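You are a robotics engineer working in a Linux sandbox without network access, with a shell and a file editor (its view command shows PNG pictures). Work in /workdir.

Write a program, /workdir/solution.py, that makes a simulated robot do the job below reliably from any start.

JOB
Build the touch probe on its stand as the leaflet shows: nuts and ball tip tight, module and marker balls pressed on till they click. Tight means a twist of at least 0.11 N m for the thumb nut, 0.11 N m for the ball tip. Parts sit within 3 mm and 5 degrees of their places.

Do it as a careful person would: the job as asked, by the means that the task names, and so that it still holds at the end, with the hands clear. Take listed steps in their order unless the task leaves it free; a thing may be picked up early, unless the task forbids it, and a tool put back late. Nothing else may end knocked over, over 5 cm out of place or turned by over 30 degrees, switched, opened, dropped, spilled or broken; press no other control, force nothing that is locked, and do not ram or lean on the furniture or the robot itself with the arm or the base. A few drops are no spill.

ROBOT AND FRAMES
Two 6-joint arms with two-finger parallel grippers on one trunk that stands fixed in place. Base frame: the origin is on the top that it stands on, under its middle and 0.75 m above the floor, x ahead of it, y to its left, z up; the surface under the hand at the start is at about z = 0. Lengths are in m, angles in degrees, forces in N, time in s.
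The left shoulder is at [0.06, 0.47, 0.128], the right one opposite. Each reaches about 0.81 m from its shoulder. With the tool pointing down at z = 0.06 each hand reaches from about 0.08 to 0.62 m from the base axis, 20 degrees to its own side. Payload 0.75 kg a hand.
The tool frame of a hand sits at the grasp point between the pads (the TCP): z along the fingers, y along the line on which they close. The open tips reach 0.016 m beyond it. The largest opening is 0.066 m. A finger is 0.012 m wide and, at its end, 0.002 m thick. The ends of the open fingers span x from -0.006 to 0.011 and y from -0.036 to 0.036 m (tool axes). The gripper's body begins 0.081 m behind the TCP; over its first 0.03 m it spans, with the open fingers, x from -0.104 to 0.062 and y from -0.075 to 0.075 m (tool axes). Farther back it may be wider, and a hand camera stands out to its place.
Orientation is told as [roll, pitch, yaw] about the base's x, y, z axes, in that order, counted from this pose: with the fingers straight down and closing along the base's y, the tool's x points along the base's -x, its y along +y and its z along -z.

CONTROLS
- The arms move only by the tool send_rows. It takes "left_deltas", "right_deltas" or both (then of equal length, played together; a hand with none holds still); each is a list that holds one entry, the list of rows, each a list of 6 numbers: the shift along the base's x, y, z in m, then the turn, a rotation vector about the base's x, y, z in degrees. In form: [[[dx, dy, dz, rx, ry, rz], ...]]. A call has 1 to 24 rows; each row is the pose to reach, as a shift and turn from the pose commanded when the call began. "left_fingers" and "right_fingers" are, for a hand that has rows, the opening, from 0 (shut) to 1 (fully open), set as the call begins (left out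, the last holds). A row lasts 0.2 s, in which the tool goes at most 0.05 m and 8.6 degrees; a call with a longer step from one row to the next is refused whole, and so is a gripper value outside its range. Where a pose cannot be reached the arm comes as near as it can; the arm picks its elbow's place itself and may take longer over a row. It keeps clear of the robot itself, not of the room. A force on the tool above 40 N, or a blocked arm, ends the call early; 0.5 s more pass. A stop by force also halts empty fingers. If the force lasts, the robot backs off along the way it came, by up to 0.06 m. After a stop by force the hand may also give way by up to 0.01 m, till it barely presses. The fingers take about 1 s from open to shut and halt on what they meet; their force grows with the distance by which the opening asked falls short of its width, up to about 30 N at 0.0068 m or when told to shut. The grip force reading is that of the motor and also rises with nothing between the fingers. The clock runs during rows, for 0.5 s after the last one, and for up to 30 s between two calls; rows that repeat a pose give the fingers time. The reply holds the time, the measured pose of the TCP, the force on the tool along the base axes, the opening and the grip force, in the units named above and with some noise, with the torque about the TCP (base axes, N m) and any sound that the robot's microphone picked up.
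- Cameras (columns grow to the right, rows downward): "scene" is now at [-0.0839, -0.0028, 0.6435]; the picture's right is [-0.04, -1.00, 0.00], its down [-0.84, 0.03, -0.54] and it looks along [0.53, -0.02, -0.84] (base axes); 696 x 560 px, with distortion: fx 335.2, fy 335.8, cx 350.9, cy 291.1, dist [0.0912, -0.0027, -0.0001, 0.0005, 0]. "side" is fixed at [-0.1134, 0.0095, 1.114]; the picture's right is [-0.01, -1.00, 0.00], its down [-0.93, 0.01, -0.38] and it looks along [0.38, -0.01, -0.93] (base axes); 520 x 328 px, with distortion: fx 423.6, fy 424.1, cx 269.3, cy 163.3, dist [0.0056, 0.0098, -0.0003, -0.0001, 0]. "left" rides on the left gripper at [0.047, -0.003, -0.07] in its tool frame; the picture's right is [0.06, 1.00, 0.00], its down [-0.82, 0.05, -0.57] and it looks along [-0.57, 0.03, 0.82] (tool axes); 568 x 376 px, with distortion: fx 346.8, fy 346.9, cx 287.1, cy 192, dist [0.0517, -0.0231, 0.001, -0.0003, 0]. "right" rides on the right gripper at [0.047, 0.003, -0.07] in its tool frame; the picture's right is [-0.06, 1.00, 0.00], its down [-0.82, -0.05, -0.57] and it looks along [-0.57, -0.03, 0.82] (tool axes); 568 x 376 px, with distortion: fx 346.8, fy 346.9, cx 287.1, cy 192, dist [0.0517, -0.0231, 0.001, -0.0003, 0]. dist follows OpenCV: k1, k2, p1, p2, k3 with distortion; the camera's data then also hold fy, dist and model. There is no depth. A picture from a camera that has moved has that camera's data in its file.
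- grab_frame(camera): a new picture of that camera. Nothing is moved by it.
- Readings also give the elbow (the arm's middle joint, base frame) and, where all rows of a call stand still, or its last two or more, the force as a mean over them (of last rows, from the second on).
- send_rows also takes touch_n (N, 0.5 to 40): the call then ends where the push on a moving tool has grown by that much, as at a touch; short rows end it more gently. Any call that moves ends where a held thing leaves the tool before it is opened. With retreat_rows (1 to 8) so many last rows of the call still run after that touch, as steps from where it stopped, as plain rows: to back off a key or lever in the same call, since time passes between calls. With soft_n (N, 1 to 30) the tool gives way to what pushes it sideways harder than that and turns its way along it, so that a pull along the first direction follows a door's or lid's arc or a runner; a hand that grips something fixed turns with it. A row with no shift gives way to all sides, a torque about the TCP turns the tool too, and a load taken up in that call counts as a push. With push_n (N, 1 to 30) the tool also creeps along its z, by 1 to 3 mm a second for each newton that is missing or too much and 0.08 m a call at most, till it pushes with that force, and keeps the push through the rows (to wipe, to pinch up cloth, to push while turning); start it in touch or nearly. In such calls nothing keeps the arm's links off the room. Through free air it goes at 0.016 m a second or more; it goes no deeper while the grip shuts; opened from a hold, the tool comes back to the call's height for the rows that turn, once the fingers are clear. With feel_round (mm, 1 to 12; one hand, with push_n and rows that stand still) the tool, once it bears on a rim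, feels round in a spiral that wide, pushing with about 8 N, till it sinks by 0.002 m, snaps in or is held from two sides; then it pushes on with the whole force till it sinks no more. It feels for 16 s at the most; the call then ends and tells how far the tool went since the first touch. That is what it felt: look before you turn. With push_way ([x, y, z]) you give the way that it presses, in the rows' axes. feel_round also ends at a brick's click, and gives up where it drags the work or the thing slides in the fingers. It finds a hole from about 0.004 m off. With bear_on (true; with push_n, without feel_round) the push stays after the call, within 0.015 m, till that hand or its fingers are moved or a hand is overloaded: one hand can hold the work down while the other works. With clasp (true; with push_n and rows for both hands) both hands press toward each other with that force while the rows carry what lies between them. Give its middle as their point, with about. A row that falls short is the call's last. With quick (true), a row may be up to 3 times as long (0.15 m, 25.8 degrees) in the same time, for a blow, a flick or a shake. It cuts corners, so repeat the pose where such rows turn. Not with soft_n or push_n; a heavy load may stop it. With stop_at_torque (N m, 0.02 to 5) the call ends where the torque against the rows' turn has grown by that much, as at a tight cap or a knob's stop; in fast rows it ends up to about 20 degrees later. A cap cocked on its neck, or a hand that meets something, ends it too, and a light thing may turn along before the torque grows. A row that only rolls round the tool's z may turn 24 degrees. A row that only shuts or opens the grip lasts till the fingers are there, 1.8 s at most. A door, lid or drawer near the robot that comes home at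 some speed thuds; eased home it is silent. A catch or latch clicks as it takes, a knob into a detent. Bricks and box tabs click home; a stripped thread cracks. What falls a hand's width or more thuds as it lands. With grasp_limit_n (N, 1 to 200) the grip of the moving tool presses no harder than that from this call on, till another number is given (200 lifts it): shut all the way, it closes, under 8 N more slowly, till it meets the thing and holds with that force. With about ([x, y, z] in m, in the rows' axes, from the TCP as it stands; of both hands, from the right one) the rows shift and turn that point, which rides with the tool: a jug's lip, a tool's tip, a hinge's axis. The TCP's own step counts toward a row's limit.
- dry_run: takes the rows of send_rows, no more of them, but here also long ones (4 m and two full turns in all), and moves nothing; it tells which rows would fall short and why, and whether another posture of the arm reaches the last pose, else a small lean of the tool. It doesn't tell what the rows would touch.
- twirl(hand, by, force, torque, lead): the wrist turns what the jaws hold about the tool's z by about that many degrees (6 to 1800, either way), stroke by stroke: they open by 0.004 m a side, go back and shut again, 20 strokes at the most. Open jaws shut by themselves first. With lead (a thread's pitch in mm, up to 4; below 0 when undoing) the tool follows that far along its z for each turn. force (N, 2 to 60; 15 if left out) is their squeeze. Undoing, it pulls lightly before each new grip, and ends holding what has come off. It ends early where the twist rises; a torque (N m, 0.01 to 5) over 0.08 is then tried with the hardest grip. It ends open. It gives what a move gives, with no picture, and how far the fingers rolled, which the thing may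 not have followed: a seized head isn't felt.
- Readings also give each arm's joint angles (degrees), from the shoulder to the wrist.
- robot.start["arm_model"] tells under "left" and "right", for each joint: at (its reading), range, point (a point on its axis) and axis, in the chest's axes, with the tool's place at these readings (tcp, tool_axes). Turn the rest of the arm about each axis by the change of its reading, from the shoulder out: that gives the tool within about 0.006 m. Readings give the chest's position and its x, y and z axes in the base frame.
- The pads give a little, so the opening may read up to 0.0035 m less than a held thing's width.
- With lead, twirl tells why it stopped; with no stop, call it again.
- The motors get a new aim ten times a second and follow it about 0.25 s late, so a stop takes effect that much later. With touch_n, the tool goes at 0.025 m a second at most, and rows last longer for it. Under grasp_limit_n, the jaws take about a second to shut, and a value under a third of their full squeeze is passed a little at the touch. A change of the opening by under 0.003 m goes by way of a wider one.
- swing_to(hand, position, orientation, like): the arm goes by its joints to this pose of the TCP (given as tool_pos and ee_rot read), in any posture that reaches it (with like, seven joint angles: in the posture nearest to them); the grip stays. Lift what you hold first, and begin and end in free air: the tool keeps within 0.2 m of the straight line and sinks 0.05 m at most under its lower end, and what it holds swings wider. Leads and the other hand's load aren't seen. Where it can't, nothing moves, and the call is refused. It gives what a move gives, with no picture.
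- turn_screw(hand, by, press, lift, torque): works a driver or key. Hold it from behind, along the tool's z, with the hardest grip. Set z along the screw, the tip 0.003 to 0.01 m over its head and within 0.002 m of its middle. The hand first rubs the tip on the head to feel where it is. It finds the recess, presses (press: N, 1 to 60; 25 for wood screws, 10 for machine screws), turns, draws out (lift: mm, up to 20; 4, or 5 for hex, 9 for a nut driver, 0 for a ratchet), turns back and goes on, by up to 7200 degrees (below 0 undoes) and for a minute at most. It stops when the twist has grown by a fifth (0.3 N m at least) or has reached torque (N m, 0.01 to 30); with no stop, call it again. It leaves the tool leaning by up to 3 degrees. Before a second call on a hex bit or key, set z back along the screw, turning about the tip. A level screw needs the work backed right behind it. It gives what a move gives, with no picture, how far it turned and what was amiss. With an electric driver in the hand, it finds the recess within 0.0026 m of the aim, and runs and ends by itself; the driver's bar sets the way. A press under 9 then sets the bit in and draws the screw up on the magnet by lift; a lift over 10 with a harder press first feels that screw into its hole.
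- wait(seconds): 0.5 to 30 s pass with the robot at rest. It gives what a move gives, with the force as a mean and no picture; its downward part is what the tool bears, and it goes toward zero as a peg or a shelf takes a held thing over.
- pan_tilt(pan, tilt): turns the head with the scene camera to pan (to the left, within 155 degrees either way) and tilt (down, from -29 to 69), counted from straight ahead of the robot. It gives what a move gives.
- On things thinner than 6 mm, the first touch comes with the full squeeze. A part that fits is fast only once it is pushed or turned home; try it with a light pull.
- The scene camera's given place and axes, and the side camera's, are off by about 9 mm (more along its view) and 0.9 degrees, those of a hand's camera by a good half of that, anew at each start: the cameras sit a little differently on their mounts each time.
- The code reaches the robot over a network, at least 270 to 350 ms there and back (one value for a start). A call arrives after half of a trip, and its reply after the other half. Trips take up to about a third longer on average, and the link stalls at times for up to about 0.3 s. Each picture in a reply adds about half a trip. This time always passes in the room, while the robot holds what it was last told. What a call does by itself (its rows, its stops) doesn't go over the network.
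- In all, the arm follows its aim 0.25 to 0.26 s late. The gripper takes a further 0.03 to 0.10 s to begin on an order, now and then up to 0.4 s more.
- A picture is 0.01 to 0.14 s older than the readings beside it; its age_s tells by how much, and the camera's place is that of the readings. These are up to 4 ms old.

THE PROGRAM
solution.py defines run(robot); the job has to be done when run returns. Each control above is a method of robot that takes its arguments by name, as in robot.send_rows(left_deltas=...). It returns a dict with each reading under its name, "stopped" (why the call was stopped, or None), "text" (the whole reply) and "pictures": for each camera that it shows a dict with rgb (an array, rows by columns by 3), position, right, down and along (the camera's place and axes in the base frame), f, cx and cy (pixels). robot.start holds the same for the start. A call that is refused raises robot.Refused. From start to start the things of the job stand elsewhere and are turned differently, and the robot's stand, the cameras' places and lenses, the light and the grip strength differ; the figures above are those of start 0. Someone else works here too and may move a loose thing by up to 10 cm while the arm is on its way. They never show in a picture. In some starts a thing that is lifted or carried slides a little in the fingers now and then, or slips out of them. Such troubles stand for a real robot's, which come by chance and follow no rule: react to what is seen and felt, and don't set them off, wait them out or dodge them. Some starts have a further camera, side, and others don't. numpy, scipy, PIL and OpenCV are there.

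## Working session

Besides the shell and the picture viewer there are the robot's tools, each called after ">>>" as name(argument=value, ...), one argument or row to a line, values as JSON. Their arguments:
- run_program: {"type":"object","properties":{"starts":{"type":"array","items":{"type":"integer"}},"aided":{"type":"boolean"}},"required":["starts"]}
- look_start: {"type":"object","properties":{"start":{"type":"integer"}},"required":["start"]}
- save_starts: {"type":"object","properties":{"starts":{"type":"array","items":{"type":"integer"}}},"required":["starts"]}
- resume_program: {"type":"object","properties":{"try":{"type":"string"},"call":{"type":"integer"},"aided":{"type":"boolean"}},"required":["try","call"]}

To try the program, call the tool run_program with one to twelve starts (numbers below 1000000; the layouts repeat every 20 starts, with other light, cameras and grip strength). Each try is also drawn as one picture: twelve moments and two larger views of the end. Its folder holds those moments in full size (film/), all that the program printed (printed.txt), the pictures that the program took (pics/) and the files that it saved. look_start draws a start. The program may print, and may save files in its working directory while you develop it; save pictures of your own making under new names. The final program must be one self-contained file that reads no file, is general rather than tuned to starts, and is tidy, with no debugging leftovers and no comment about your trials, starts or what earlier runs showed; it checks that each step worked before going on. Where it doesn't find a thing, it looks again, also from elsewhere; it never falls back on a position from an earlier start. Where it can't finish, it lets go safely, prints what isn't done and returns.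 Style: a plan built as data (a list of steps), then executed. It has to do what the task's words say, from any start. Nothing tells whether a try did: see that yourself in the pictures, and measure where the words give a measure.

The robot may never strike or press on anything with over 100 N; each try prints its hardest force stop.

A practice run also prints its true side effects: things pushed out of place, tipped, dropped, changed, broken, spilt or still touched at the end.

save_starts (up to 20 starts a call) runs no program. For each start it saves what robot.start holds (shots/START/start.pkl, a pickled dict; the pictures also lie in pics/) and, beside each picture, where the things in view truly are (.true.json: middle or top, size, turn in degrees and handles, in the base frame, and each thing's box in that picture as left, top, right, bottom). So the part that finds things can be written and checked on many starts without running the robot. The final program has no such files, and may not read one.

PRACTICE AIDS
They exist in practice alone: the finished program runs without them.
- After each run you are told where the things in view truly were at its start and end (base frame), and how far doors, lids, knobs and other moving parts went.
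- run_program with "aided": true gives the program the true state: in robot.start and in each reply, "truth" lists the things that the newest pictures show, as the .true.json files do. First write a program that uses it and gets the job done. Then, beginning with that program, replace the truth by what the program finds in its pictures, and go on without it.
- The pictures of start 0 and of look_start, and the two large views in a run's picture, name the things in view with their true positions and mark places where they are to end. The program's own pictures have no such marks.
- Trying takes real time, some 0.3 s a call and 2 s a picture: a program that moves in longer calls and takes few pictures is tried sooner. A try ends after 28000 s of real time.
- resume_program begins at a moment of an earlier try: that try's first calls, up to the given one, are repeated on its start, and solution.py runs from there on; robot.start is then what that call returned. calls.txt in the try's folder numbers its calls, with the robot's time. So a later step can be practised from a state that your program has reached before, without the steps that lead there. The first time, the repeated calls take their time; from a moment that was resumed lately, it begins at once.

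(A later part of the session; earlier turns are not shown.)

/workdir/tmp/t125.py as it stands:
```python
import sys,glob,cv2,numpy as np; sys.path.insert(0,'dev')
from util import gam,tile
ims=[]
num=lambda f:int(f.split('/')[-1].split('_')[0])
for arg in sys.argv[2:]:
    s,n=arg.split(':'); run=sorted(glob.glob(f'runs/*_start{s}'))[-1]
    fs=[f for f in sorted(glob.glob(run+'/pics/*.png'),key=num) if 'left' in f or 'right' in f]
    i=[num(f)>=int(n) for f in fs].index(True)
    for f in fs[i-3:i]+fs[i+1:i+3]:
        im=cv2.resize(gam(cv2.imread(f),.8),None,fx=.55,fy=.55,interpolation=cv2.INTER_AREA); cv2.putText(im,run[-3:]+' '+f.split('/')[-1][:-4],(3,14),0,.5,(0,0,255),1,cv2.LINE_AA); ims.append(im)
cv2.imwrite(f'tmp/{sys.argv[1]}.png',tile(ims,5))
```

View /workdir/tmp/a.png

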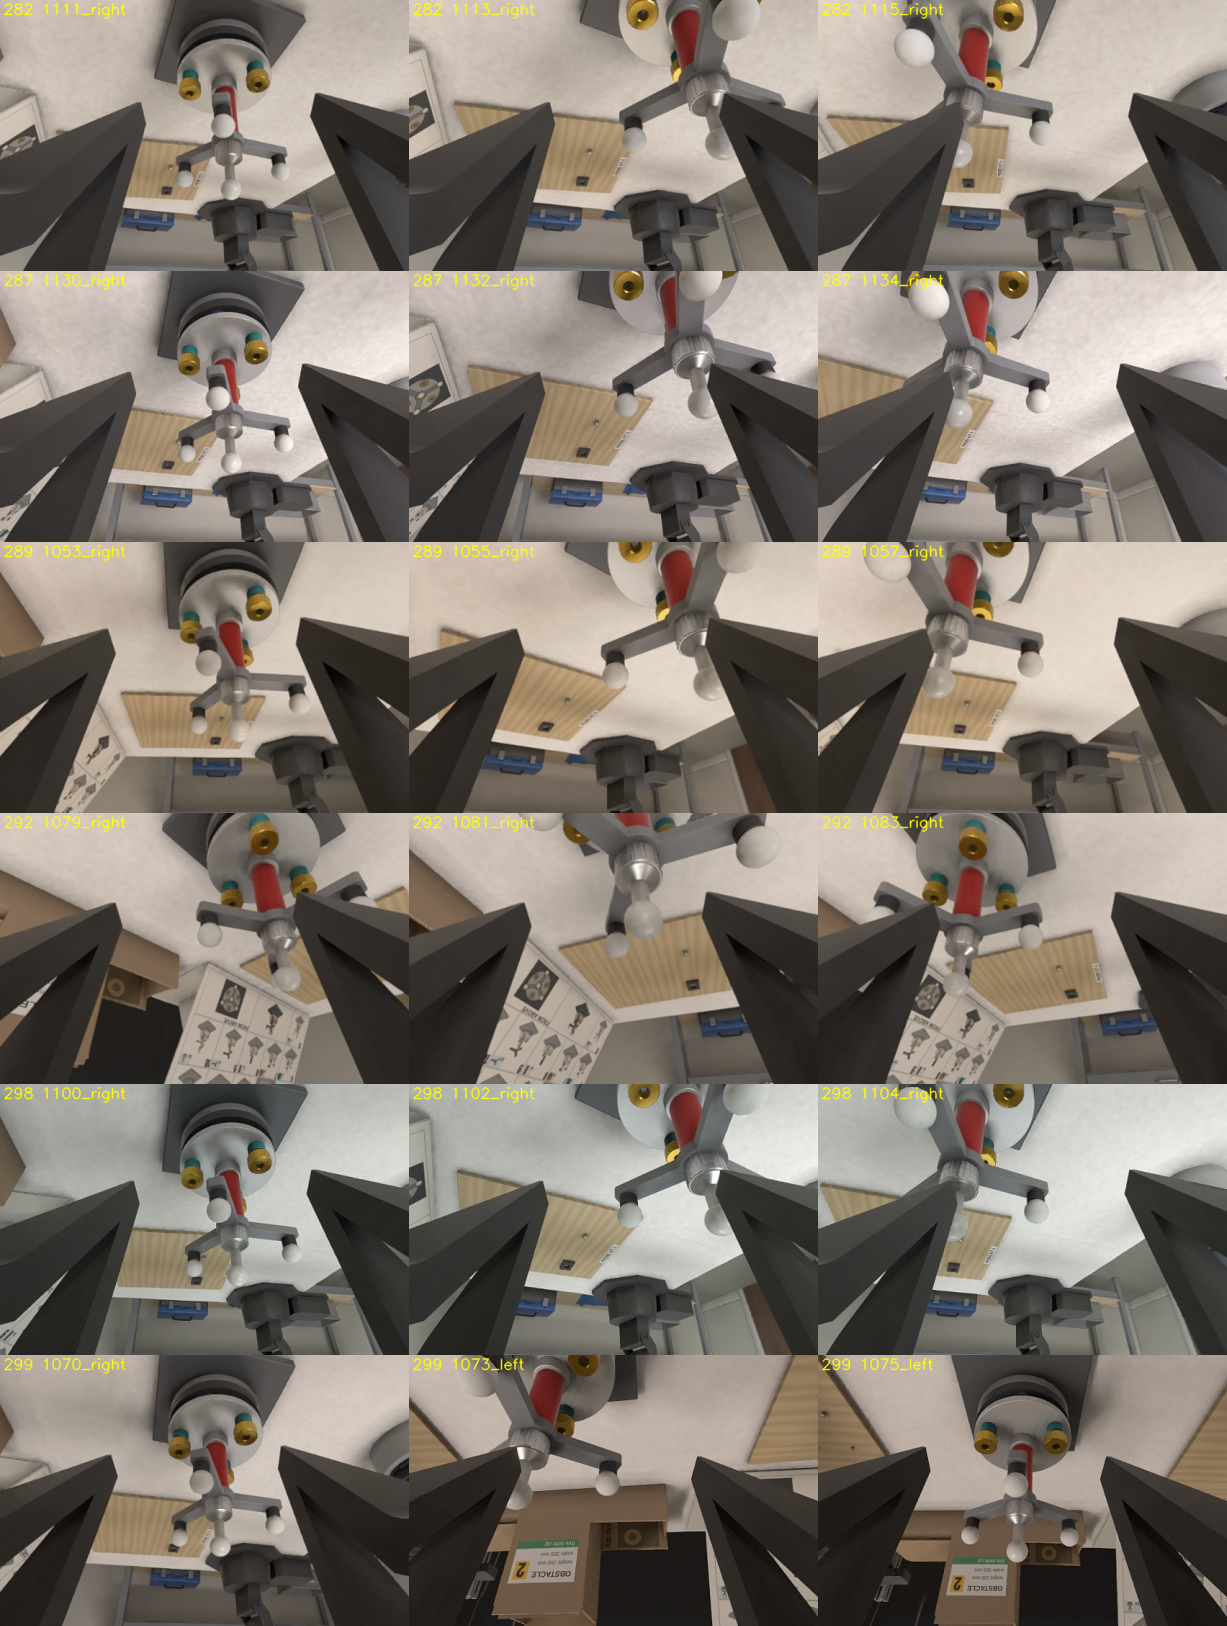

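View /workdir/tmp/b.png

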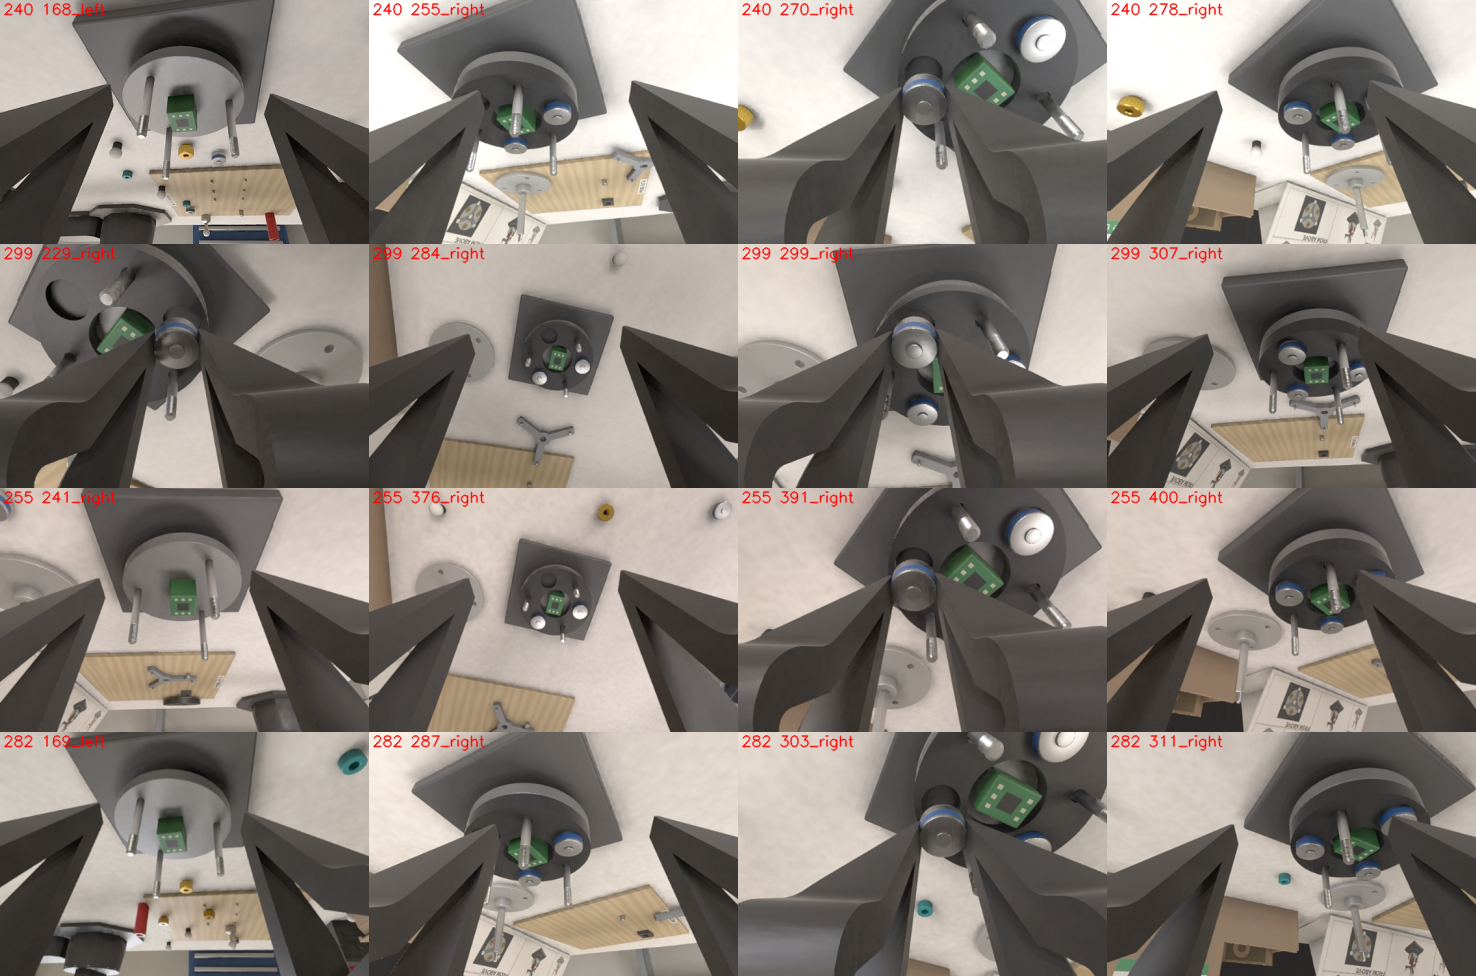

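```bash
cd /workdir && python tmp/t125.py a 282:444 298:227 298:234 299:271 270:200; cmp solution.py runs/040_start299/solution.py && cmp solution.py runs/038_start240/solution.py && echo "final file = tried file"; wc -l solution.py
```

```text
final file = tried file
2235 solution.py
```

View /workdir/tmp/a.png

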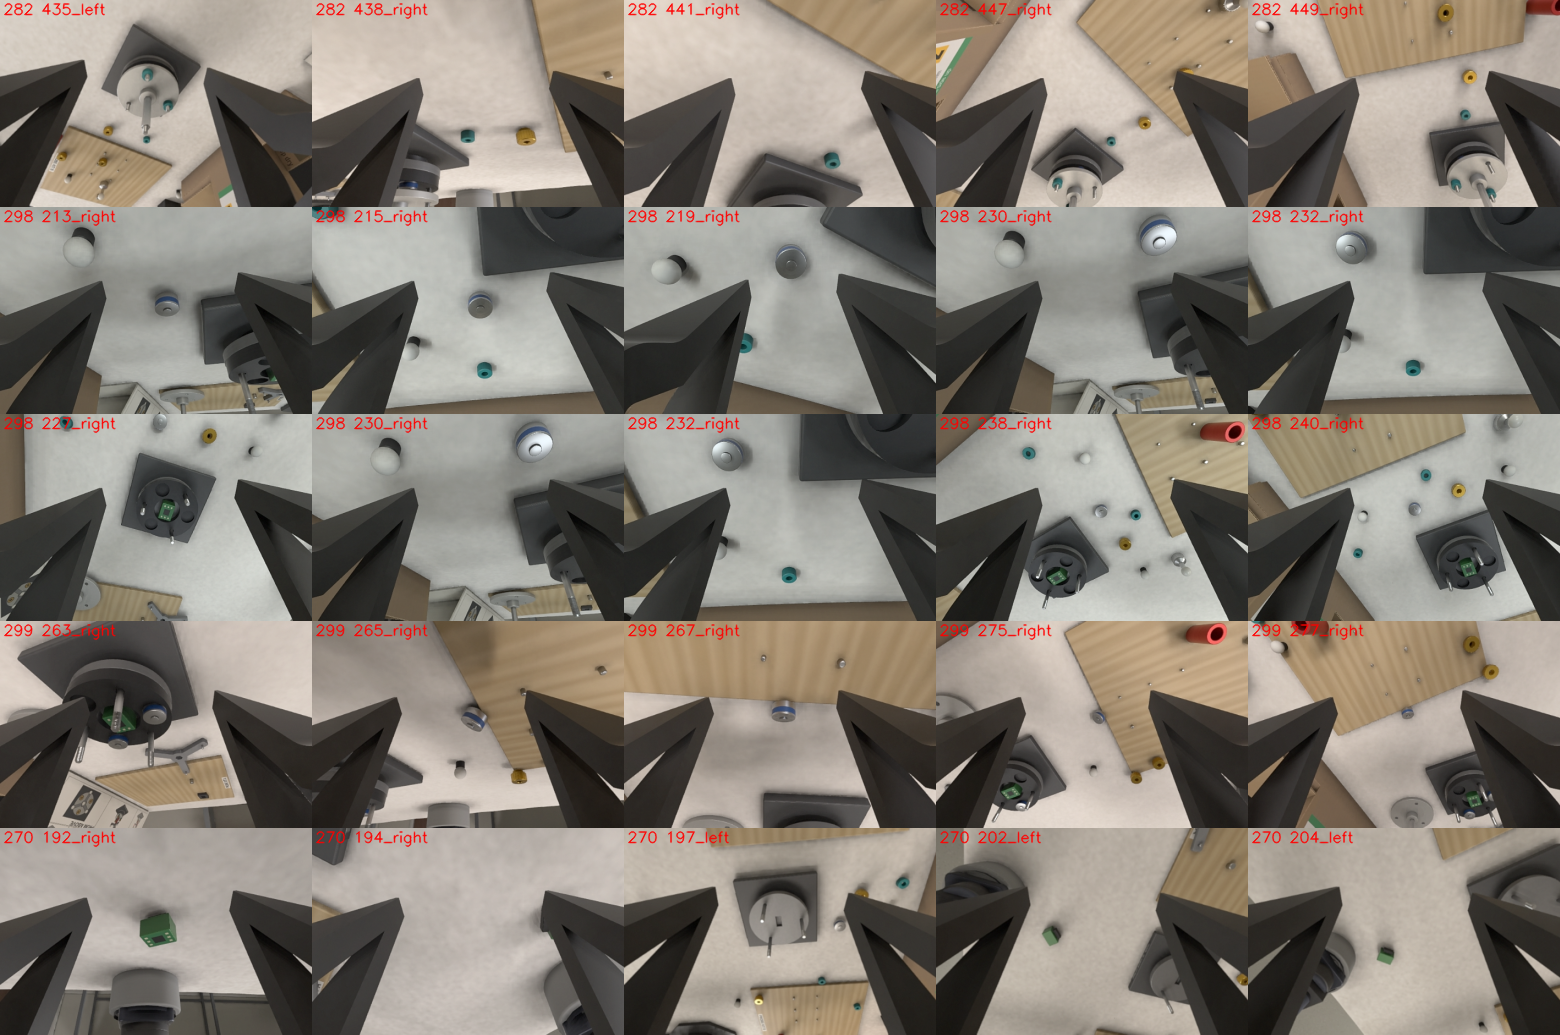

